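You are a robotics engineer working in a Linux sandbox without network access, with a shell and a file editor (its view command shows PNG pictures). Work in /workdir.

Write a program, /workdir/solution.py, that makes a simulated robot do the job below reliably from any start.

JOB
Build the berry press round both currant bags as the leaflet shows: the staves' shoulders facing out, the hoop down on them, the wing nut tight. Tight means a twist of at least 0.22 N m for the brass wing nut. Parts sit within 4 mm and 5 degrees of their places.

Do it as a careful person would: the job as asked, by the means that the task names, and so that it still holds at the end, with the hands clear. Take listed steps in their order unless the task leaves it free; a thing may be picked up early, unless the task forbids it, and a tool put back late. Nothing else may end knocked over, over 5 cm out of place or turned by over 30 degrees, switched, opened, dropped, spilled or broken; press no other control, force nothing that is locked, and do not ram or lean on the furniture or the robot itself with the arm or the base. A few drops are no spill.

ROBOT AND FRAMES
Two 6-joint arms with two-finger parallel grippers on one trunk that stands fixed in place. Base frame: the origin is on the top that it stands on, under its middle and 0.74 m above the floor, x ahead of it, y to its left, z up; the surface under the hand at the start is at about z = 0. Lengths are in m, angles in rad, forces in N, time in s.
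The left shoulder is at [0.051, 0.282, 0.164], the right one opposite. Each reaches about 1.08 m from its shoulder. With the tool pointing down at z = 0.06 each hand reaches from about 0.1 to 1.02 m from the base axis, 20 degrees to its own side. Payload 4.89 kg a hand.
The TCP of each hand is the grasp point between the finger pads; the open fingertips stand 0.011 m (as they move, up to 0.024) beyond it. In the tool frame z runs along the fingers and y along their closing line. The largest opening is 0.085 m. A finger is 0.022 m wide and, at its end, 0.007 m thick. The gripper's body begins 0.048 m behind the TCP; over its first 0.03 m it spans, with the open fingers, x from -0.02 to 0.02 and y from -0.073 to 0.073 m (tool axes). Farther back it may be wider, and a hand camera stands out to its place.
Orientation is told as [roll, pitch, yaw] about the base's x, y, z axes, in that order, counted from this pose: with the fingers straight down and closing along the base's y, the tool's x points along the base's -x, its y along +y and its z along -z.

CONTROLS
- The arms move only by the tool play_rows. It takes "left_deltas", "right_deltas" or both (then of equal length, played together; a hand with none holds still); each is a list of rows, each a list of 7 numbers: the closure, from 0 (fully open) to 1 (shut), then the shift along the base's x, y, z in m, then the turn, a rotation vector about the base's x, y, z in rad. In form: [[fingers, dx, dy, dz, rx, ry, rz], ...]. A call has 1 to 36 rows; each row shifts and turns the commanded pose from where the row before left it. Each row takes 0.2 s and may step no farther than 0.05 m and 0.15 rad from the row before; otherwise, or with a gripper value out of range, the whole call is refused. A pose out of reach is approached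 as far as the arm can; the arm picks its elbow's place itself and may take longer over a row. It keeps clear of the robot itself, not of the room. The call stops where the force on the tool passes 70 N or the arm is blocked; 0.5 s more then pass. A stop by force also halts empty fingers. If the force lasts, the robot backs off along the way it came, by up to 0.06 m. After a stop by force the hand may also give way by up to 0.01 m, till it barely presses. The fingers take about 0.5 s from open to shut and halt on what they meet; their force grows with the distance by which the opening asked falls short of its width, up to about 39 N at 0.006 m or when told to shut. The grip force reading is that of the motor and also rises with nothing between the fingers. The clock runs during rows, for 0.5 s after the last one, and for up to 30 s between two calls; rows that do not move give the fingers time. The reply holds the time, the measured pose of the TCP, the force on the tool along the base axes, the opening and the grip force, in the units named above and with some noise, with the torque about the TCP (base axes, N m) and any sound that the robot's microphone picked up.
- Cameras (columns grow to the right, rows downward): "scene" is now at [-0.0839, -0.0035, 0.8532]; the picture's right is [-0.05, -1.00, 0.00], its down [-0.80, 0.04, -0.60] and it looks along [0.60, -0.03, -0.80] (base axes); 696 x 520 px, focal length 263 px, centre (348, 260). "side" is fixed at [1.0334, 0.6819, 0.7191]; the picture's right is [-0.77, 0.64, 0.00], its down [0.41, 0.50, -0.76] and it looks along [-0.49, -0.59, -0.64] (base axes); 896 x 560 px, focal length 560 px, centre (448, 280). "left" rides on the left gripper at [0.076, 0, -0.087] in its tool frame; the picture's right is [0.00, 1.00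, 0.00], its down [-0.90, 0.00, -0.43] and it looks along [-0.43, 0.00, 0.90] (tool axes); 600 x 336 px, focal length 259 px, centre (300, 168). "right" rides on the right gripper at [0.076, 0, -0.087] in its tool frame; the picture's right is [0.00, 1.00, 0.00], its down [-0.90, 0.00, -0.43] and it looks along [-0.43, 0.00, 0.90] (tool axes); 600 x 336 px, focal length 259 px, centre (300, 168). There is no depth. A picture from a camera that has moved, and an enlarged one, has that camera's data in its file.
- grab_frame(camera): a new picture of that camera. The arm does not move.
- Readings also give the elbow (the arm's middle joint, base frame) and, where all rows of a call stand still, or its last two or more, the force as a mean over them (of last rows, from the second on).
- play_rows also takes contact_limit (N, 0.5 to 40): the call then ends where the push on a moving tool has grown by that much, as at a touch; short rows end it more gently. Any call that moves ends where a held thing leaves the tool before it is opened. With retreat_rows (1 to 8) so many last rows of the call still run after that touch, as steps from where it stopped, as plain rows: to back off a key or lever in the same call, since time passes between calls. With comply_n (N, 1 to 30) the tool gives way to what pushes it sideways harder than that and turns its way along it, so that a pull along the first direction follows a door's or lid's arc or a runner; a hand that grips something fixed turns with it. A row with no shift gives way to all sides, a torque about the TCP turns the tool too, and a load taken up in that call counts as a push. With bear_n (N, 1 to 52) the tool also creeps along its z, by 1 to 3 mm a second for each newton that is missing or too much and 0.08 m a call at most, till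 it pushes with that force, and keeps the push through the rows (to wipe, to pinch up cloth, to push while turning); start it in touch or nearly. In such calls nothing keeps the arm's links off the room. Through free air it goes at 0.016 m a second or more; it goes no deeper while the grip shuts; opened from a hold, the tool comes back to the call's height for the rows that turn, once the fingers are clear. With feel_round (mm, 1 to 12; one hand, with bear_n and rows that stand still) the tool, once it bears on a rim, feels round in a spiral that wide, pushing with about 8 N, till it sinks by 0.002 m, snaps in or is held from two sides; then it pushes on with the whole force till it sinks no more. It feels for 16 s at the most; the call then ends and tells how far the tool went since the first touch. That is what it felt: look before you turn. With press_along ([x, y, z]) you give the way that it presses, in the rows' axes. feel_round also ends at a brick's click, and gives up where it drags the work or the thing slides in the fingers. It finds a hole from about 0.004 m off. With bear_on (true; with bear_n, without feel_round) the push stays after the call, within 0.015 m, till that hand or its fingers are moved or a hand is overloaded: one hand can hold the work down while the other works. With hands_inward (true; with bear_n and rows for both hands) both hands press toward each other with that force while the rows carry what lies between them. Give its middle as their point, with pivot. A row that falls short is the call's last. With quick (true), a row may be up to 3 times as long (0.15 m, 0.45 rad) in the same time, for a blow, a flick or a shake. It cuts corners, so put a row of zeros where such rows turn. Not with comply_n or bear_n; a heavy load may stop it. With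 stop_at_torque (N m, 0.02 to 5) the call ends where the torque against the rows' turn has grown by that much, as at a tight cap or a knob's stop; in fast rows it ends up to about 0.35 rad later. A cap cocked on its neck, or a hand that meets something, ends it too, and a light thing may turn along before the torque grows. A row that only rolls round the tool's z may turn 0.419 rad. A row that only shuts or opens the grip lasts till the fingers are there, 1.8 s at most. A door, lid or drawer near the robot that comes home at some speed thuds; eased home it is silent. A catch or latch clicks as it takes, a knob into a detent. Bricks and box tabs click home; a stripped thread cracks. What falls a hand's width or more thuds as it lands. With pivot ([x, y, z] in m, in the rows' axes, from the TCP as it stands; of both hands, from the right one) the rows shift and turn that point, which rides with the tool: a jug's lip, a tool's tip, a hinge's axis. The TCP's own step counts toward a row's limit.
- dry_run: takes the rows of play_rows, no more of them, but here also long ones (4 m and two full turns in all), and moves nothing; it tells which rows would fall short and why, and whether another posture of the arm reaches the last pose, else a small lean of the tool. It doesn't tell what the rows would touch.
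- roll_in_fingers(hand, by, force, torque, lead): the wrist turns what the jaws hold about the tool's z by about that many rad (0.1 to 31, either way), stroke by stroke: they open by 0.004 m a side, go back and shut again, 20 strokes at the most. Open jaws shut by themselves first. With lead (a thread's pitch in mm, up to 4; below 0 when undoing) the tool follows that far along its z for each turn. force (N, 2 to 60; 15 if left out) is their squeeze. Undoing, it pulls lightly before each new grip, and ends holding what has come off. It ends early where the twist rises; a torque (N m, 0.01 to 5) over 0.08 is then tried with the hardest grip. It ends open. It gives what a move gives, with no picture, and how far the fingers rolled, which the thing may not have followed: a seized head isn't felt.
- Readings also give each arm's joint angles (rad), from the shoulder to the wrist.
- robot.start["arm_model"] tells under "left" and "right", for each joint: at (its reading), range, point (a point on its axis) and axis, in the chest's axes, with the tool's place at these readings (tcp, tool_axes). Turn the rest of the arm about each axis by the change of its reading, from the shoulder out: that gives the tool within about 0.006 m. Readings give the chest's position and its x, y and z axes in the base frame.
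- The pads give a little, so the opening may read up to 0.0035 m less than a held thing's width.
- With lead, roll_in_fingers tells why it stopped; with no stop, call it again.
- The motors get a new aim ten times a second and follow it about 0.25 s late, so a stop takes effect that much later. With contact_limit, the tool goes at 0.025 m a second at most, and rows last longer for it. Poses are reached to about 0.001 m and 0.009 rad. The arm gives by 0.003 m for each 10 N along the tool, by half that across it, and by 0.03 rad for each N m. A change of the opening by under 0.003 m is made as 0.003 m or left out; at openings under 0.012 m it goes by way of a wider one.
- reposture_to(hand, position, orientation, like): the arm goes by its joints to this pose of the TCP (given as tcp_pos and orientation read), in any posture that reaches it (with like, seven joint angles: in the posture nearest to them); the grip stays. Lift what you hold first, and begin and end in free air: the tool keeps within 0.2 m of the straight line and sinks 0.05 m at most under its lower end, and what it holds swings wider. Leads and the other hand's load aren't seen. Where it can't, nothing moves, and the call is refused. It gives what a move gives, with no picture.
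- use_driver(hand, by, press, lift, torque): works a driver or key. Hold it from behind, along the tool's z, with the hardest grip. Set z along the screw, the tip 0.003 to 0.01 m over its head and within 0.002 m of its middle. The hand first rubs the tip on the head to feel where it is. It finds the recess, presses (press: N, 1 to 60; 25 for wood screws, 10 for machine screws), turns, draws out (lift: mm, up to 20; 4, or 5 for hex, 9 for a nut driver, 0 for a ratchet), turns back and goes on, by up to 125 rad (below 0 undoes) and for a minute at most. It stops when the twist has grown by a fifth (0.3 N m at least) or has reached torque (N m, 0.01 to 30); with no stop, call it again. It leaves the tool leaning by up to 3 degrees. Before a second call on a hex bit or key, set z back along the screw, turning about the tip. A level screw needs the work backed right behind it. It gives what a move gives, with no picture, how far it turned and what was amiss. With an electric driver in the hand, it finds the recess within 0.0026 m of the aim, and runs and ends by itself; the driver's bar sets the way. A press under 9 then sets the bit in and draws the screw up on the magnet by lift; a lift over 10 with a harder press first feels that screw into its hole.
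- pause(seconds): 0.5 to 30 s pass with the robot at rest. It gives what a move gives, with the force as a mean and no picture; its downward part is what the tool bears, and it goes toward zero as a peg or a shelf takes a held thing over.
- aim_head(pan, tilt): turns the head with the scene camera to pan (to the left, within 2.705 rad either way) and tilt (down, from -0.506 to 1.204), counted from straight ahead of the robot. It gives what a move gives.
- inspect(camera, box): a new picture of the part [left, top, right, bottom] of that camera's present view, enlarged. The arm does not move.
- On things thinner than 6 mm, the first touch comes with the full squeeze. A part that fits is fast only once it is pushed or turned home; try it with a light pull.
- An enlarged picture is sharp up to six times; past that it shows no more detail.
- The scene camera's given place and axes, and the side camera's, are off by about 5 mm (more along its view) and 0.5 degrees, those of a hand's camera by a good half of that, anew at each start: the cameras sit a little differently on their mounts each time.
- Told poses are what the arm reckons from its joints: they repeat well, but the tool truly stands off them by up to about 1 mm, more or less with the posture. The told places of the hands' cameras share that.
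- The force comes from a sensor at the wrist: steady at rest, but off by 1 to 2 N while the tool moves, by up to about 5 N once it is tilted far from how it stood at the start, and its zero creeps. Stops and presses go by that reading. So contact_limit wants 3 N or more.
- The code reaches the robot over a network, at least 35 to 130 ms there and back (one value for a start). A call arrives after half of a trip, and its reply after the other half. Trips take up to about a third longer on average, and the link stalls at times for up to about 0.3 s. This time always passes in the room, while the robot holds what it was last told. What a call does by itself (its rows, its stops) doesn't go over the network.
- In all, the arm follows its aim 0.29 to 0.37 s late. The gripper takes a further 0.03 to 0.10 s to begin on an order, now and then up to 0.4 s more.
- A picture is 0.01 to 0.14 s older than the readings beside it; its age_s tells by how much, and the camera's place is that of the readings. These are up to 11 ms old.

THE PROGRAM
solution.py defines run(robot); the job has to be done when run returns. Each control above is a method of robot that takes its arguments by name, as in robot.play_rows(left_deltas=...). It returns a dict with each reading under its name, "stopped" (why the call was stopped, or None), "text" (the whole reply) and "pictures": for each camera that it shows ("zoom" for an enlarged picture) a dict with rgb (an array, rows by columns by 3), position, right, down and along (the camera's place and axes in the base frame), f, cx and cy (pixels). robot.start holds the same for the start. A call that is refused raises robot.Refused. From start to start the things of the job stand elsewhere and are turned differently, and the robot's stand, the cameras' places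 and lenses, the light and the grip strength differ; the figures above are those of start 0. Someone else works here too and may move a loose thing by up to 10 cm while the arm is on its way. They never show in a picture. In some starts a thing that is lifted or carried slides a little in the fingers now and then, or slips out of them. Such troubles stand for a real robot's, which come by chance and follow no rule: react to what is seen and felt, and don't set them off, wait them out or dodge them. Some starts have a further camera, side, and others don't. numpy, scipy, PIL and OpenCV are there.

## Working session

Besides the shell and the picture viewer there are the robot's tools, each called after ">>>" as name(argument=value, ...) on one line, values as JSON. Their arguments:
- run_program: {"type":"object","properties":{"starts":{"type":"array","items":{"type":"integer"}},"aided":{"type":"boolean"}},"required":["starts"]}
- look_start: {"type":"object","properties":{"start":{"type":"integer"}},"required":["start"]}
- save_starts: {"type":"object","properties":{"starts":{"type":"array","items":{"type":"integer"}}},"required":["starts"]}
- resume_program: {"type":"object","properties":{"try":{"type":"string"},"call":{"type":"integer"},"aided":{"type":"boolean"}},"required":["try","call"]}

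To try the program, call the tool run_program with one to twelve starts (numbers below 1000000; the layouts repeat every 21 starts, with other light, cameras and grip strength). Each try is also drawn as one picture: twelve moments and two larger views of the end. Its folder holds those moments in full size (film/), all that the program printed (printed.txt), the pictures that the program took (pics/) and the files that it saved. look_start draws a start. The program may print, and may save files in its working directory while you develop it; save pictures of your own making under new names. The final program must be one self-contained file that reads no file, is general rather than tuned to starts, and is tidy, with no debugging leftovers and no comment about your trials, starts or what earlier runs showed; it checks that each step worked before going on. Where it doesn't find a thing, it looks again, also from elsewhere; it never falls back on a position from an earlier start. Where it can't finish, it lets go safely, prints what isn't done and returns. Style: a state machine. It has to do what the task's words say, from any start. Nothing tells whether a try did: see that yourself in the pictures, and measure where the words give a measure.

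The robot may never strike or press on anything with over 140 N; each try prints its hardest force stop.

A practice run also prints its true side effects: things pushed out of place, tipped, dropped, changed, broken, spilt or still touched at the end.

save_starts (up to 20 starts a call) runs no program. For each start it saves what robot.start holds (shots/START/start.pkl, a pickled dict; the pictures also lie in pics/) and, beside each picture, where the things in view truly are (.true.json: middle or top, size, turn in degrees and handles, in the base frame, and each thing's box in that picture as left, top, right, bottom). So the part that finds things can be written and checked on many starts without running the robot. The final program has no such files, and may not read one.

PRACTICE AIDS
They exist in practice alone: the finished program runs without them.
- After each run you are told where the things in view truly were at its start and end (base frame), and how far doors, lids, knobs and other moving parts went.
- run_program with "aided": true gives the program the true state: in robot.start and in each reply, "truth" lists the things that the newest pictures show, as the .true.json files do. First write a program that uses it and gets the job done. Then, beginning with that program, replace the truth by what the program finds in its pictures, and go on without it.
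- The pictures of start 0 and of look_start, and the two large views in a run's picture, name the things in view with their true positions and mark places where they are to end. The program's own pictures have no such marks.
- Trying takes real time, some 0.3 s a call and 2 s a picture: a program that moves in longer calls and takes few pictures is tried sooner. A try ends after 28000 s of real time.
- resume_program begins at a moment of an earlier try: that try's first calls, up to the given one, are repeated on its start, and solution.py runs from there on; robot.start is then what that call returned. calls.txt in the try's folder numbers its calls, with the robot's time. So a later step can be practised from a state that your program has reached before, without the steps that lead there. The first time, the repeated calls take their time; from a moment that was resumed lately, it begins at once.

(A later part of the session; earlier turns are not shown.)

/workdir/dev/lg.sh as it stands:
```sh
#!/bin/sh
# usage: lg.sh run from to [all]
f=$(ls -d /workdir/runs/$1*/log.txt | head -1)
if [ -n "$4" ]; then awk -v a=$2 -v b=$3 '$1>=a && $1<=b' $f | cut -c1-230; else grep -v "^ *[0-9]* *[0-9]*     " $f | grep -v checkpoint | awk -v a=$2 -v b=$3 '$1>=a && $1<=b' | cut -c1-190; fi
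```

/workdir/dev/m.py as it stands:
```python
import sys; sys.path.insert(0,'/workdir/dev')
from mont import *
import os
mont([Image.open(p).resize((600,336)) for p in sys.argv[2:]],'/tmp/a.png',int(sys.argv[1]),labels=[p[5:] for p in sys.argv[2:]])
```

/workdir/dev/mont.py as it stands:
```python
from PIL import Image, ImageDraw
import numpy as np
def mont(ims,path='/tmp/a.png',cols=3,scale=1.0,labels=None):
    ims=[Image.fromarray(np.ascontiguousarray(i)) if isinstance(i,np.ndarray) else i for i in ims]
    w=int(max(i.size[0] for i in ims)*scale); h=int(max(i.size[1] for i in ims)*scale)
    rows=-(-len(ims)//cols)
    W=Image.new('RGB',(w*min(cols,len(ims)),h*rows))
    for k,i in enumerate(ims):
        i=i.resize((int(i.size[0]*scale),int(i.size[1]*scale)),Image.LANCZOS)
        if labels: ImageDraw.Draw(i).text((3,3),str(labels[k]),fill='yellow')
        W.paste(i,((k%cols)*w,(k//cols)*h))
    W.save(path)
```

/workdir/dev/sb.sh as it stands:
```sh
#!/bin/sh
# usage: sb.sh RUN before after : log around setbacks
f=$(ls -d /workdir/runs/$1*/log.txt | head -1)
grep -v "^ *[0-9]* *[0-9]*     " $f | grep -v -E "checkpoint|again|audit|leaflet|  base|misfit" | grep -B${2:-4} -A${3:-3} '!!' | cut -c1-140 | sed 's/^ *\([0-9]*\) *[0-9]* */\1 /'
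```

```bash
cd /workdir; dev/sb.sh 030_start31 8 3 | head -90
```

```text
555 lowered [0.03 -0.132 0.426] [0 -0.3 -0.4] [0.04 0.03 0.01] True
562 seen 0.701 newest 0.648 [-0.107 0.149 0.567] 0.389 tilt 0.191 z 152.4
562 == nut 0 left [0.469 0.132 0.025] merit 0.774 16 10 give 0 t 1066.1
566 seen 0.82 newest 0.82 [0.083 -0.283 0.134] 0.265 tilt 0.703 z 8.5
569 seen 0.853 newest 0.831 [-0.014 0.017 0.401] 0.506 tilt 0.398 z 8.99
572 gripped -0.6 21 [0.1 -0.8 -0.3]
575 in hand 0.882 0.824 [0.6 -1.2 0.2] [-0.749 -0.051 0.135] 30.4
579 lowered [0.5 -0.1 1.1] [-0.9 -1.3 -2.6] [0.09 -0.13 -0.02] True
582 !! Setback the hand caught on its way up
611 stock left missing {}
611 == nut None left [0.466 -0.122 0.173] merit 1.14 16 16 give 0 t 1184.6
614 seen 0.38 newest 0.38 [4.2 -2.1 0] 2.19 tilt 148.2 z 140.7
614 !! Setback the nut is not where it was
641 stock left missing {}
641 == nut None left [0.468 -0.135 0.194] merit 1.14 16 16 give 0 t 1220.3
644 seen 0.303 newest 0.303 [1.6 -2.1 0] 0.758 tilt 118.1 z 166.4
644 !! Setback the nut is not where it was
661 no route left [0.633 0.25 0.386]
661 no route left [0.531 -0.012 0.4]
661 stock left missing {'nut': 1}
678 no route right [0.633 -0.25 0.386]
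678 no route right [0.531 0.012 0.4]
678 stock right missing {}
678 == nut None right [0.467 -0.121 0.195] merit 1.14 16 10 give 0 t 1271.1
681 seen 0.814 newest 0.814 [0.9 -0 0.1] 0.355 tilt 0.792 z 179.3
684 seen 0.829 newest 0.799 [0.024 -0.059 -0.179] 0.324 tilt 0.502 z 179.2
687 gripped 0.8 20.6 [0.1 -0.1 1.6]
688 !! Setback the nut did not come up
717 stock right missing {}
717 == nut None right [0.467 -0.121 0.195] merit 1.14 16 10 give 0 t 1323.2
720 seen 0.723 newest 0.723 [0.026 -0.032 0.063] 0.446 tilt 1.57 z 179.1
723 seen 0.754 newest 0.734 [-0.039 0.127 0.644] 0.312 tilt 1.29 z 179.8
726 gripped 0.8 20.6 [0.6 0.1 2.1]
727 !! Setback the nut did not come up
756 stock right missing {}
756 == nut None right [0.467 -0.121 0.195] merit 1.14 16 10 give 0 t 1366.8
759 seen 0.683 newest 0.683 [0.795 -0.009 0.02] 0.284 tilt 0.822 z 179.2
762 seen 0.783 newest 0.8 [0.054 -0.339 0.446] 0.281 tilt 0.776 z 179.7
765 gripped 0.4 20.7 [0.5 2.2 1.5]
766 !! Setback the nut did not come up
795 stock right missing {}
795 == nut None right [0.468 -0.121 0.196] merit 1.14 16 10 give 0 t 1416.5
798 seen 0.778 newest 0.778 [-0.429 0.195 0.015] 0.482 tilt 1.24 z 179.7
801 seen 0.806 newest 0.789 [-0.067 -0.039 -0.323] 0.57 tilt 0.674 z 179.5
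804 gripped 0.4 20.7 [0.2 1.6 1.1]
805 !! Setback the nut did not come up
824 no route right [0.633 -0.25 0.386]
824 no route right [0.531 0.012 0.4]
824 stock right missing {}
824 == nut None right [0.467 -0.121 0.195] merit 1.14 16 10 give 0 t 1458.2
827 seen 0.763 newest 0.763 [0.8 -0.2 0.1] 0.259 tilt 0.948 z 179.3
830 seen 0.82 newest 0.838 [0.025 -0.038 0.017] 0.303 tilt 0.655 z 179.4
833 gripped 0.8 20.8 [1.5 1.3 1.7]
834 !! Setback the nut did not come up
863 stock right missing {}
863 == nut None right [0.467 -0.121 0.196] merit 1.14 16 10 give 0 t 1509.0
866 seen 0.758 newest 0.758 [-0.101 0.08 0.009] 0.544 tilt 1.67 z 179.1
869 seen 0.787 newest 0.759 [-0.106 0.261 0.316] 0.599 tilt 1.25 z 179.6
872 gripped 0.8 20.9 [-0.2 -0.1 1.7]
873 !! Setback the nut did not come up
902 stock right missing {}
902 == nut None right [0.467 -0.121 0.196] merit 1.14 16 10 give 0 t 1552.2
905 seen 0.684 newest 0.684 [0.637 -0.187 0.09] 0.256 tilt 0.728 z 179.5
908 seen 0.714 newest 0.709 [0.249 -0.038 0.032] 0.268 tilt 0.511 z 179.6
911 gripped 0.8 20.5 [-0.8 0.7 1.2]
912 !! Setback the nut did not come up
941 stock right missing {}
941 == nut None right [0.467 -0.121 0.196] merit 1.14 16 10 give 0 t 1601.4
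944 seen 0.778 newest 0.778 [-0.731 0.535 -0.017] 0.484 tilt 1.34 z 179.8
947 seen 0.789 newest 0.75 [0.138 -0.188 -0.621] 0.547 tilt 0.864 z 179.4
950 gripped 0.8 20.8 [-0.4 1.7 1.1]
951 !! Setback the nut did not come up
```

View /workdir/runs/030_start31/film.png

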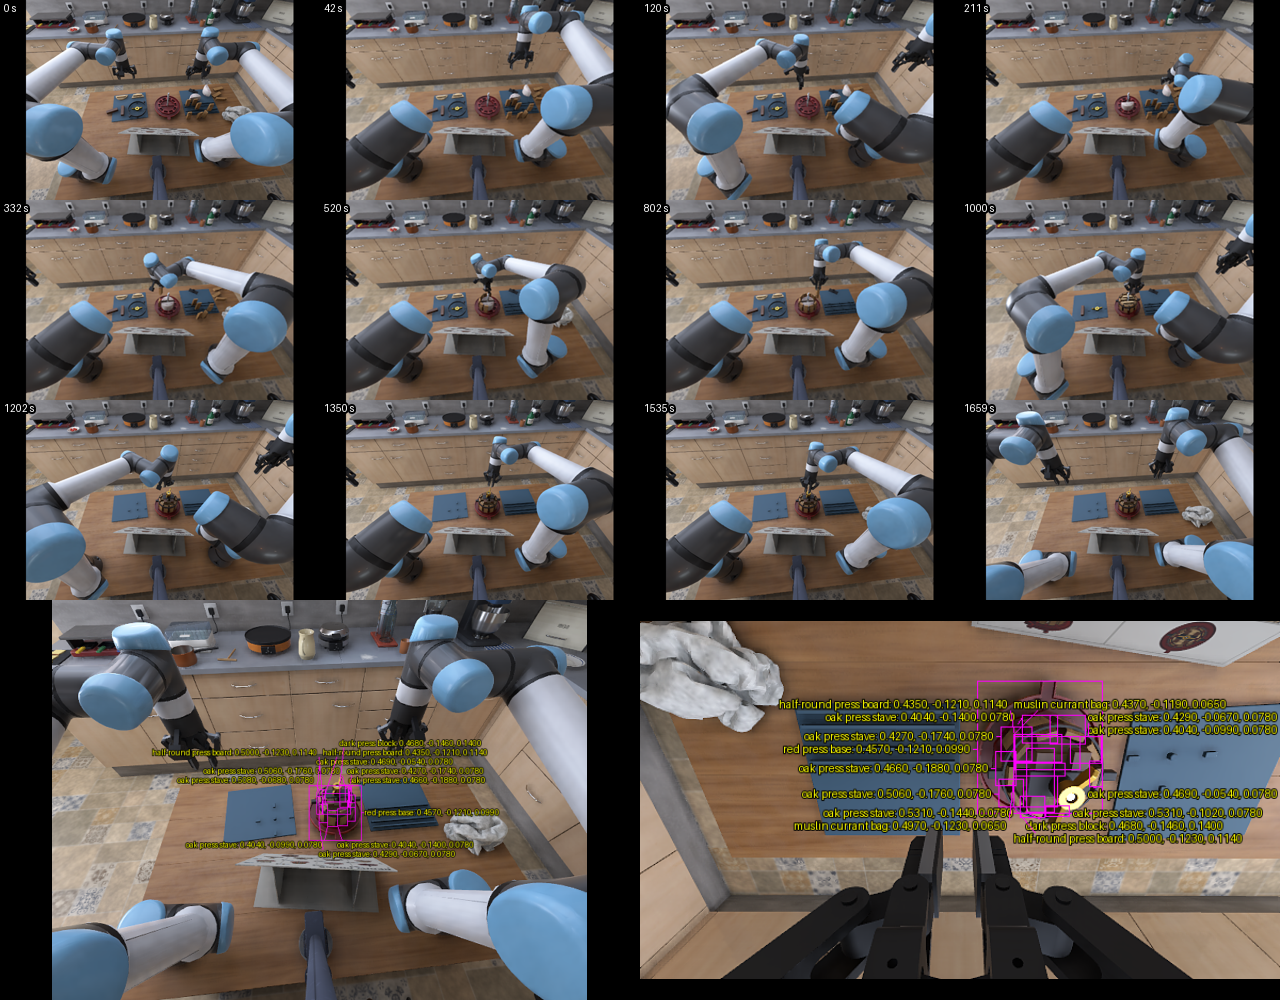

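```bash
cd /workdir && dev/lg.sh 030_start31 573 590 all | cut -c1-260; grep -n -E "^ *(580|581|582|583|584)\b" runs/030_start31/calls.txt | cut -c1-300; for s in 30 32 36 37 38; do echo $s; grep -A3 "checkpoint nut" runs/030_start$s/log.txt | cut -c1-230; done
```

```text
 573   913     left 6 {'contact_limit': 20} at [469.6 132.6 56.5] roll 1.96 F [-0.6 -0.7 -2.5] T [0.09 -0.08 -0.02] w 30.4 None
 574   918     left 19 {} at [465.9 -121.2 245.1] roll 2.91 F [-0.5 0.1 -2.2] T [0.01 -0.07 -0.01] w 30.4 None
 575   919   in hand 0.882 0.824 [0.6 -1.2 0.2] [-0.749 -0.051 0.135] 30.4
 576   920   base 0.725 [0.8 0.1 -0.1] -0.294
 577   921     left 4 {} at [465.8 -121.3 244.8] roll 2.91 F [-0.6 -0.2 -2] T [0.04 -0.06 -0.01] w 30.4 None
 578   922     left 3 {'contact_limit': 8} at [466.0 -120.6 231.3] roll 2.9 F [-0.3 -0.6 -2] T [0.09 -0.04 0] w 30.4 None
 579   926     left 22 {'contact_limit': 6} at [466.2 -121.1 210.0] roll 2.9 F [-0.9 -1.3 -2.6] T [0.09 -0.13 -0.02] w 30.4 stopped in row 20 (left hand): the force on the tool changed by as much as was asked; the commanded pose n
 579   926   lowered [0.5 -0.1 1.1] [-0.9 -1.3 -2.6] [0.09 -0.13 -0.02] True
 579   926 checkpoint nut 18
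 580   936     left 24 {'bear_n': 4} at [465.9 -121.5 208.1] roll -2.9 F [-0.6 -2.3 3] T [-0.11 -0.01 0.02] w 30.4 None
 581   940     left 11 {'contact_limit': 7} at [465.9 -121.5 208.2] roll -2.9 F [1 -5.3 -6.7] T [-0.12 -0.04 0.02] w 30.4 None
 582   944     left 8 {'contact_limit': 15} at [466.0 -120.5 241.9] roll -2.9 F [0.3 -0.1 -0.4] T [0.03 0.05 -0.01] w 0 stopped in row 7 (left hand): the held thing left the tool; the commanded pose is now the measured one
 582   944 !! Setback the hand caught on its way up
 583   944     left 3 {} at [465.9 -120.5 242.1] roll -2.9 F [0 0.2 -0.8] T [-0.02 0.01 -0.02] w 8 None
 584   946     left 9 {'contact_limit': 15} at [465.6 -120.3 282.0] roll -2.9 F [0.2 -0.8 -0.7] T [0.11 0.05 -0.01] w 8 None
 585   947 leaflet 0.837 [0.289 -0.017] -8
 586   950     left 30 {} at [516.3 488.5 342.8] roll -0.484 F [0.6 -1.8 -0.6] T [0.17 0.14 -0.16] w 8 None
 587   951     left 3 {} at [516.3 488.5 342.7] roll -0.484 F [0.6 -1.4 -0.4] T [0.11 0.13 -0.14] w 85.2 None
580:580 1155.5 s play_rows
581:581 1158.4 s play_rows
582:582 1160.3 s play_rows
583:583 1161.8 s play_rows
584:584 1164.4 s play_rows
30
 757  1179 checkpoint nut 18
 758  1190     left 24 {'bear_n': 4} at [463.3 -100.1 209.4] roll -2.9 F [0.1 -0.9 0.7] T [-0.14 0.05 0.02] w 30.4 None
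 759  1194     left 11 {'contact_limit': 7} at [463.3 -100.1 209.4] roll -2.9 F [-0.3 -0.4 -3.4] T [0.07 -0.02 0.02] w 30.4 stopped in row 10 (left hand): the force on the tool changed by as much as was asked; the commanded pose n
 760  1195     left 3 {} at [463.3 -100.1 209.4] roll -2.9 F [0.2 -0.9 0.5] T [0.09 -0.03 0.01] w 46 None
32
 523   839 checkpoint nut 18
 524   850     left 24 {'bear_n': 4} at [462.9 -100.1 208.4] roll -2.9 F [-0.2 0 0.7] T [-0.17 -0.04 0.04] w 30.2 None
 525   854     left 11 {'contact_limit': 7} at [462.9 -100.1 208.4] roll -2.9 F [0.2 0.4 -2.5] T [-0.15 -0.04 -0.01] w 30.2 stopped in row 9 (left hand): the force on the tool changed by as much as was asked; the commanded pose no
 526   855     left 3 {} at [462.9 -100.1 208.3] roll -2.9 F [-0.1 1.1 0.1] T [-0.16 -0.04 0.02] w 46.1 None
36
 533   813 checkpoint nut 18
 534   823     left 24 {'bear_n': 4} at [450.6 -6.5 211.1] roll -2.91 F [4.1 -2.8 3.1] T [-0.02 -0.01 0.05] w 30.4 None
 535   826     left 11 {'contact_limit': 7} at [450.7 -6.6 211.1] roll -2.91 F [0.9 -0.5 -2.2] T [-0.02 -0.02 0] w 30.4 stopped in row 9 (left hand): the force on the tool changed by as much as was asked; the commanded pose now li
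 536   827     left 3 {} at [449.2 -5.7 211.3] roll -2.91 F [0.4 -0.3 0.1] T [0.06 0.05 0.01] w 46 None
37
 600   945 checkpoint nut 18
 601   956     left 24 {'bear_n': 4} at [461.3 -18.5 212.3] roll -2.91 F [2.5 -2.3 2.6] T [0.17 0.02 0.02] w 30.5 None
 602   959     left 11 {'contact_limit': 7} at [461.3 -18.5 212.4] roll -2.91 F [3.9 -2.7 -2.6] T [0.15 -0.05 -0.03] w 30.5 stopped in row 7 (left hand): the force on the tool changed by as much as was asked; the commanded pose no
 603   961     left 3 {} at [461.3 -18.5 212.3] roll -2.91 F [-0.2 -0.9 0.2] T [0.13 -0.02 -0.02] w 45.9 None
38
 620  1003 checkpoint nut 18
 621  1014     left 24 {'bear_n': 4} at [461.8 99.9 206.8] roll -2.9 F [2 4.2 1.6] T [0.02 0.08 0.05] w 30.4 None
 622  1018     left 11 {'contact_limit': 7} at [461.8 99.9 206.8] roll -2.9 F [0.3 0.3 -2.4] T [0.02 0.02 0.03] w 30.4 stopped in row 10 (left hand): the force on the tool changed by as much as was asked; the commanded pose now li
 623  1020     left 3 {} at [461.0 98.8 206.8] roll -2.9 F [-0.3 -0.3 0.2] T [0.02 -0.03 0.01] w 46 None
```

```bash
cd /workdir && dev/sb.sh 030_start33 4 0 | tail -75; ls runs/030_start33/o*approach* | tail -12
```

```text
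280 seen 0.91 newest 0.895 [0.178 0.441 -0.701] 0.262 tilt 0.33 z 7.97
283 gripped 0.2 32.5 [0 0.1 0.8]
285 !! Setback the right arm did not arrive: stopped in row 11 (right hand): the held thing left the tool; the commanded pose is now 
 --
402 == stave 3 right [0.571 -0.3 0.057] merit 0.955 16 10 give 0 t 703.0
405 seen 0.902 newest 0.902 [0.096 -0.204 -0.006] 0.259 tilt 0.187 z 8.56
408 seen 0.917 newest 0.875 [0.057 -0.075 -0.061] 0.0913 tilt 0.156 z 8.5
411 gripped 0.2 33.1 [-0.5 -0.1 0.7]
413 !! Setback the right arm did not arrive: stopped in row 14 (right hand): the held thing left the tool; the commanded pose is now 
 --
586 == stave None right [0.405 -0.211 0.029] merit 0.439 16 10 give 0 t 1065.3
589 seen 0.495 newest 0.495 [1 0.2 0] 0.329 tilt 89.3 z 13.5
592 seen 0.504 newest 0.49 [-0.024 0.186 -0.042] 0.0905 tilt 89.4 z 13.4
595 gripped -11.8 33.5 [1.7 0.2 4]
595 !! Setback the fingers did not close on the stave
 --
624 == stave None right [0.404 -0.21 0.027] merit 0.439 16 10 give 0 t 1108.2
627 seen 0.511 newest 0.511 [0 2 0] 0.0661 tilt 90 z 13
630 seen 0.504 newest 0.443 [-0.01 0.378 -0.007] 0.0852 tilt 89.9 z 12.9
633 gripped -10.2 32.6 [0.3 0 6.4]
633 !! Setback the fingers did not close on the stave
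 --
662 == stave None right [0.404 -0.209 0.027] merit 0.155 16 10 give 0 t 1154.8
665 seen 0.532 newest 0.532 [0.168 0.507 0.018] 0.105 tilt 90.5 z 12.1
668 seen 0.517 newest 0.474 [0.03 0.562 0.152] 0.0418 tilt 90.4 z 12.2
671 gripped -10.6 33.3 [1 0.1 2.2]
671 !! Setback the fingers did not close on the stave
 --
700 == stave None right [0.403 -0.208 0.029] merit 0.22 16 10 give 0 t 1201.6
703 seen 0.521 newest 0.521 [0.059 0.493 -0.049] 0.0931 tilt 89.5 z 13.6
706 seen 0.488 newest 0.406 [0.1 1.1 -1.2] 0.268 tilt 89.7 z 12.4
709 gripped -10.6 32.5 [0.5 0.2 2.1]
709 !! Setback the fingers did not close on the stave
 --
728 == stave None right [0.402 -0.208 0.028] merit 0.0776 16 10 give 0 t 1242.7
731 seen 0.484 newest 0.484 [0.378 0.499 0.021] 0.0394 tilt 89.9 z 12.9
734 seen 0.515 newest 0.514 [-0.082 0.694 -0.068] 0.0877 tilt 89.9 z 12.9
737 gripped -10.6 33 [0.5 -0.6 3.7]
737 !! Setback the fingers did not close on the stave
 --
766 == stave None right [0.402 -0.207 0.028] merit 0.31 16 10 give 0 t 1287.7
769 seen 0.567 newest 0.567 [0.044 -0.724 -0.002] 0.0159 tilt 89.7 z 13.8
772 seen 0.535 newest 0.465 [-0.018 0.693 0.113] 0.117 tilt 89.7 z 13.9
775 gripped -12.1 32.7 [-2.1 0 1.6]
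775 !! Setback the fingers did not close on the stave
 --
804 == stave None right [0.399 -0.207 0.025] merit 0.439 16 10 give 0 t 1335.0
807 seen 0.733 newest 0.733 [0.9 -0.6 0] 0.286 tilt 90.8 z 10.4
810 seen 0.682 newest 0.649 [-1.3 -0.1 -2] 0.244 tilt 90.8 z 8.42
813 gripped -9.9 32.6 [-0.4 -0.6 4.9]
813 !! Setback the fingers did not close on the stave
 --
842 == stave None right [0.394 -0.204 0.024] merit 0.439 16 10 give 0 t 1381.2
845 seen 0.501 newest 0.501 [-0.405 -0.079 -0.003] 0.575 tilt 91.9 z 10.7
848 seen 0.485 newest 0.423 [-0.2 1.5 0.9] 0.44 tilt 92.2 z 11.4
851 gripped -10.6 32.6 [0.2 -0.2 1.5]
851 !! Setback the fingers did not close on the stave
 --
914 no route left [0.34 0.56 0.48]
917 seen 0.493 newest 0.493 [0.072 -0.027 0.127] 0.369 tilt 92 z 7.6
920 seen 0.445 newest 0.374 [-0.361 0.145 -0.593] 0.392 tilt 92 z 6.9
923 gripped -12.1 32.6 [-1.6 -0.9 3]
923 !! Setback the fingers did not close on the stave
 --
952 no route left [0.34 0.56 0.48]
955 seen 0.514 newest 0.514 [-0.9 -0.6 0.1] 1.01 tilt 93.9 z 3.92
958 seen 0.581 newest 0.585 [0.6 0.2 1] 0.788 tilt 94 z 4.74
961 gripped -11.4 32.6 [-3 0.4 7.3]
961 !! Setback the fingers did not close on the stave
 --
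999 no route left [0.34 0.56 0.48]
1002 seen 0.579 newest 0.579 [-0.349 -0.139 -0.043] 0.221 tilt 84.1 z 6.49
1005 seen 0.548 newest 0.514 [-0.176 -0.645 0.121] 0.745 tilt 84.2 z 6.81
1008 gripped -11.4 32.8 [1.5 -1.3 1.7]
1008 !! Setback the fingers did not close on the stave
runs/030_start33/o0569_approach.jpg
runs/030_start33/o0592_approach.jpg
runs/030_start33/o0630_approach.jpg
runs/030_start33/o0668_approach.jpg
runs/030_start33/o0706_approach.jpg
runs/030_start33/o0734_approach.jpg
runs/030_start33/o0772_approach.jpg
runs/030_start33/o0810_approach.jpg
runs/030_start33/o0848_approach.jpg
runs/030_start33/o0920_approach.jpg
runs/030_start33/o0958_approach.jpg
runs/030_start33/o1005_approach.jpg
```

```bash
cd /workdir/runs/030_start33 && ls o*stock* | tr '\n' ' '; python3 ../../dev/m.py 2 o0592_approach.jpg o0630_approach.jpg o0810_approach.jpg o0848_approach.jpg o0958_approach.jpg o1005_approach.jpg
```

```text
o0053_stock.jpg o0091_stock.jpg o0251_stock.jpg o0314_stock.jpg o0432_stock.jpg o0624_stock.jpg o0662_stock.jpg o0700_stock.jpg o0728_stock.jpg o0766_stock.jpg o0804_stock.jpg o0842_stock.jpg o0870_stock.jpg o0908_stock.jpg o0952_stock.jpg o0990_stock.jpg 
```

View /tmp/a.png

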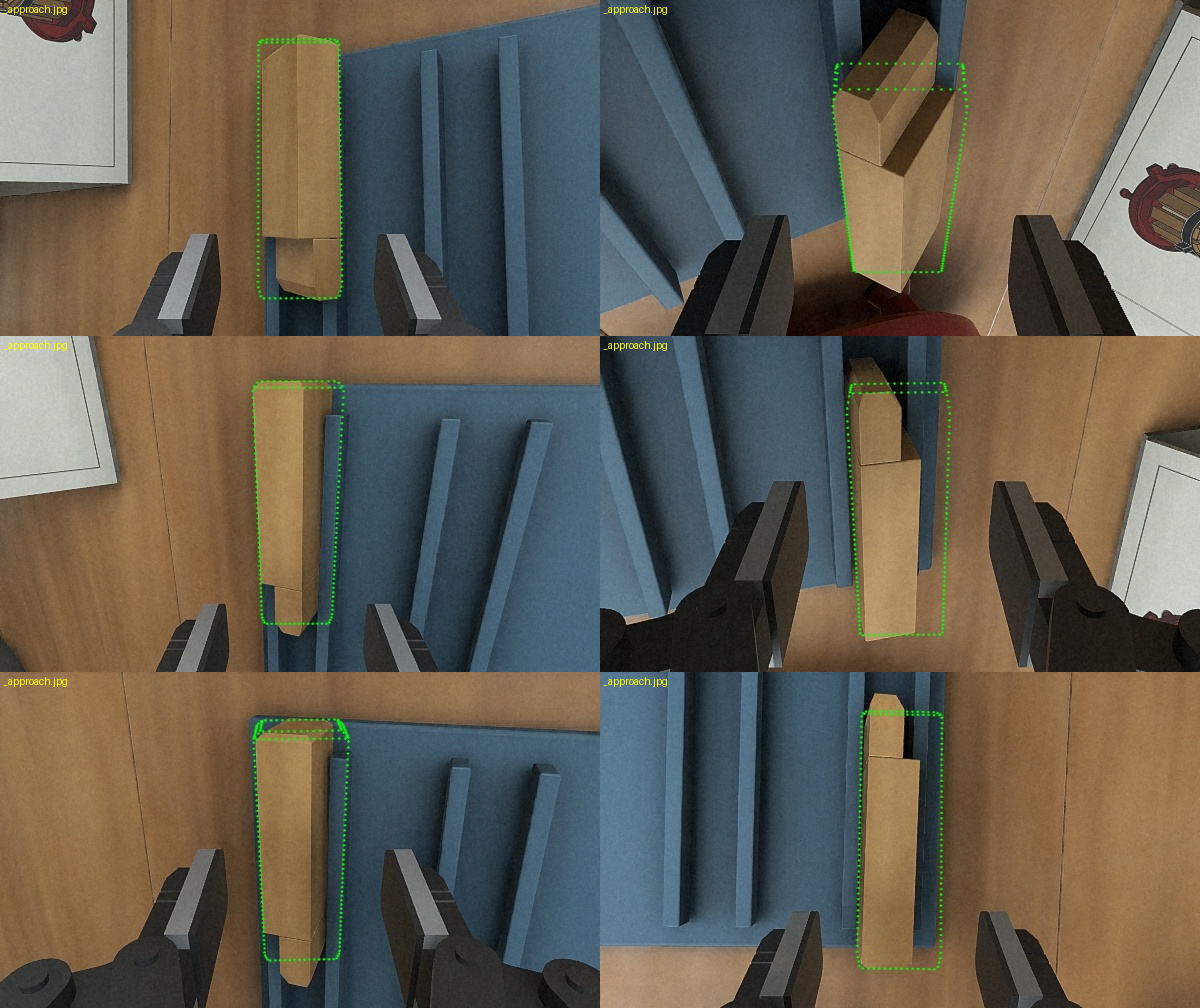

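```bash
cd /workdir && cat > dev/scores.py <<'EOF'
import re,glob,sys,collections,numpy as np
S=collections.defaultdict(list); C=collections.defaultdict(list)
for f in sorted(sum((glob.glob(f'/workdir/runs/{r}_start*/log.txt') for r in sys.argv[1:]),[])):
    kind=None
    for l in open(f):
        m=re.search(r'search (\w+) (\w+) \S+ (\S+) (\S+)',l)
        if m and float(m[4])>0.44: S[m[1],m[2]].append(float(m[4]))
        m=re.search(r'== (\w+) (\w+)',l)
        if m: kind=m[1]; ph='pick'
        if 'lowered' in l: ph='put'
        m=re.search(r'seen (\S+) newest (\S+)',l)
        if m and kind: C[kind,ph].append(float(m[1]))
for name,D in (('survey',S),('close',C)):
    print(name)
    for k in sorted(D): print(' ',k,len(D[k]),np.round(np.percentile(D[k],[0,2,5,10,25,50,90]),2))
EOF
python3 dev/scores.py 029 030; grep "search stave" runs/030_start33/log.txt | tail -8; grep again runs/030_start33/log.txt | grep stave | tail -12
```

```text
survey
  ('bag', 'False') 29 [0.58 0.59 0.6  0.61 0.63 0.67 0.73]
  ('block', 'False') 29 [0.67 0.69 0.71 0.74 0.76 0.8  0.85]
  ('board', 'False') 30 [0.76 0.76 0.76 0.78 0.81 0.83 0.86]
  ('hoop', 'False') 15 [0.74 0.74 0.74 0.75 0.77 0.8  0.84]
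  ('nut', 'False') 16 [0.45 0.46 0.48 0.53 0.62 0.69 0.77]
  ('nut', 'True') 4 [0.45 0.46 0.47 0.49 0.54 0.6  0.69]
  ('plate', 'False') 16 [0.76 0.76 0.76 0.76 0.79 0.83 0.85]
  ('stave', 'False') 146 [0.44 0.57 0.62 0.66 0.71 0.75 0.83]
  ('stave', 'True') 1 [0.8 0.8 0.8 0.8 0.8 0.8 0.8]
close
  ('bag', 'pick') 68 [0.52 0.57 0.58 0.6  0.65 0.71 0.81]
  ('bag', 'put') 32 [0.43 0.55 0.62 0.62 0.68 0.72 0.82]
  ('block', 'pick') 54 [0.56 0.68 0.73 0.78 0.81 0.84 0.9 ]
  ('block', 'put') 26 [0.72 0.74 0.75 0.77 0.79 0.82 0.84]
  ('board', 'pick') 56 [0.65 0.69 0.76 0.8  0.82 0.85 0.88]
  ('board', 'put') 26 [0.8  0.81 0.82 0.83 0.84 0.87 0.9 ]
  ('hoop', 'pick') 28 [0.78 0.78 0.8  0.83 0.85 0.88 0.91]
  ('hoop', 'put') 13 [0.8  0.8  0.81 0.81 0.83 0.85 0.9 ]
  ('nut', 'pick') 44 [0.3  0.37 0.68 0.71 0.78 0.81 0.88]
  ('nut', 'put') 84 [0.8  0.81 0.81 0.82 0.84 0.86 0.89]
  ('plate', 'pick') 34 [0.5  0.68 0.78 0.8  0.81 0.83 0.88]
  ('plate', 'put') 14 [0.7  0.71 0.72 0.74 0.75 0.78 0.85]
  ('stave', 'pick') 386 [0.41 0.5  0.55 0.74 0.81 0.86 0.91]
  ('stave', 'put') 173 [0.71 0.73 0.74 0.76 0.79 0.81 0.89]
 251   411       search stave False 0.406 0.503 0.377
 251   412       search stave False 0.255 0.311 0.389
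 251   413       search stave False 0.245 0.474 0.334
 251   413       search stave False 0.244 0.0766 0
 251   414       search stave False 0.231 0.1 0.371
 251   415       search stave True 0.648 0.565 0.802
 314   496       search stave False 0.635 0.504 0.807
 432   669       search stave False 0.568 0.577 0.858
 432   667   again stave 0.777
 624   985   again stave 0.523
 662  1026   again stave 0.575
 700  1065   again stave 0.52
 728  1097   again stave 0.606
 766  1136   again stave 0.556
 804  1177   again stave 0.492
 842  1215   again stave 0.477
 870  1243   again stave 0.559
 908  1287   again stave 0.415
 952  1339   again stave 0.413
 990  1379   again stave 0.473
```

```bash
cd /workdir && grep -E "search|stock|==|!!" runs/030_start33/log.txt | sed -n 1,75p | cut -c1-150
```

```text
  53    70       search bag False 0.622 0.605 0.638
  53    73       search bag False 0.616 0.562 0.715
  53    75       search stave False 0.711 0.65 0.774
  53    77       search stave False 0.71 0.638 0.867
  53    80       search stave False 0.685 0.612 0.741
  53    83       search stave False 0.638 0.556 0.443
  53    86       search stave False 0.633 0.507 0.786
  53    89       search stave False 0.641 0.618 0.789
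  53    93       search stave False 0.632 0.49 0.804
  53    96       search stave False 0.657 0.548 0.833
  53   100       search stave False 0.678 0.552 0.818
  53   102       search stave False 0.551 0.259 0.367
  53   105       search stave False 0.532 0.222 0.862
  53   108       search plate False 0.618 0.417 0.837
  53   108 stock right missing {'hoop': 1, 'board': 2, 'block': 2, 'nut': 1}
  91   170       search nut False 0.59 0.587 0.617
  91   175       search hoop False 0.645 0.28 0.766
  91   178       search board False 0.603 0.526 0.83
  91   181       search board False 0.593 0.496 0.855
  91   183       search block False 0.677 0.68 0.721
  91   185       search block False 0.661 0.654 0.67
  91   185 stock left missing {}
  91   189 == bag 0 right [0.546 -0.235 0.044] merit 0.903 16 10 give 0 t 101.5
 115   230 == bag 1 right [0.55 -0.375 0.043] merit 0.135 16 3 give 0 t 200.9
 139   266 == stave 0 right [0.402 -0.193 0.057] merit 0.955 16 10 give 0 t 249.1
 163   300 == stave 9 right [0.352 -0.175 0.049] merit 0.644 16 10 give 0 t 297.4
 186   331 == stave 2 right [0.355 -0.223 0.05] merit 0.955 16 10 give 0 t 339.2
 210   366 == stave 1 right [0.402 -0.249 0.057] merit 0.955 16 10 give 0 t 385.8
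 222   380 !! Setback the right arm did not arrive: stopped in row 14 (right hand): the held thing left the tool; the commanded pose is now the measur
 251   408       search stave False 0.643 0.503 0.377
 251   409       search stave False 0.635 0.519 0.569
 251   410       search stave False 0.62 0.503 0.377
 251   411       search stave False 0.406 0.503 0.377
 251   412       search stave False 0.255 0.311 0.389
 251   413       search stave False 0.245 0.474 0.334
 251   413       search stave False 0.244 0.0766 0
 251   414       search stave False 0.231 0.1 0.371
 251   415       search stave True 0.648 0.565 0.802
 251   415 stock right missing {}
 251   416 == stave 1 right [0.467 -0.305 0.057] merit 0.955 16 10 give 0 t 433.8
 274   455 == stave 8 right [0.493 -0.444 0.057] merit 0.955 16 10 give 0 t 491.6
 285   469 !! Setback the right arm did not arrive: stopped in row 11 (right hand): the held thing left the tool; the commanded pose is now the measur
 314   496       search stave False 0.635 0.504 0.807
 314   496 stock right missing {}
 314   497 == stave 8 right [0.611 -0.433 0.057] merit 0.955 16 10 give 0 t 533.8
 337   532 == stave 7 right [0.443 -0.126 0.043] merit 0.37 16 10 give 0 t 583.1
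 360   567 == stave None right [0.657 -0.104 0.009] merit 0.912 16 10 give 0 t 623.1
 381   602 == stave None right [0.555 -0.299 0.018] merit 0.839 16 10 give 0 t 661.2
 402   632 == stave 3 right [0.571 -0.3 0.057] merit 0.955 16 10 give 0 t 703.0
 413   646 !! Setback the right arm did not arrive: stopped in row 14 (right hand): the held thing left the tool; the commanded pose is now the measur
 432   669       search stave False 0.568 0.577 0.858
 432   669 stock right missing {}
 432   678 == stave None right [0.456 -0.262 0.036] merit 0.918 16 10 give 0 t 738.9
 453   713 == stave 3 right [0.57 -0.301 0.057] merit 0.955 16 10 give 0 t 788.5
 476   759 == stave None right [0.313 -0.268 0.01] merit 0.912 16 10 give 0 t 831.5
 497   803 == stave None right [0.555 -0.33 0.018] merit 0.839 16 10 give 0 t 877.9
 518   836 == stave 4 right [0.571 -0.3 0.057] merit 0.955 16 10 give 0 t 922.5
 541   879 == stave None right [0.54 -0.426 0.018] merit 0.76 16 10 give 0 t 967.4
 562   909 == stave 6 right [0.54 -0.315 0.057] merit 0.955 16 10 give 0 t 1014.8
 586   949 == stave None right [0.405 -0.211 0.029] merit 0.439 16 10 give 0 t 1065.3
 595   960 !! Setback the fingers did not close on the stave
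 624   986 stock right missing {}
 624   989 == stave None right [0.404 -0.21 0.027] merit 0.439 16 10 give 0 t 1108.2
 633  1001 !! Setback the fingers did not close on the stave
 662  1027 stock right missing {}
 662  1031 == stave None right [0.404 -0.209 0.027] merit 0.155 16 10 give 0 t 1154.8
 671  1042 !! Setback the fingers did not close on the stave
 700  1066 stock right missing {}
 700  1070 == stave None right [0.403 -0.208 0.029] merit 0.22 16 10 give 0 t 1201.6
 709  1081 !! Setback the fingers did not close on the stave
 728  1098 stock right missing {}
 728  1101 == stave None right [0.402 -0.208 0.028] merit 0.0776 16 10 give 0 t 1242.7
 737  1111 !! Setback the fingers did not close on the stave
 766  1137 stock right missing {}
 766  1141 == stave None right [0.402 -0.207 0.028] merit 0.31 16 10 give 0 t 1287.7
```

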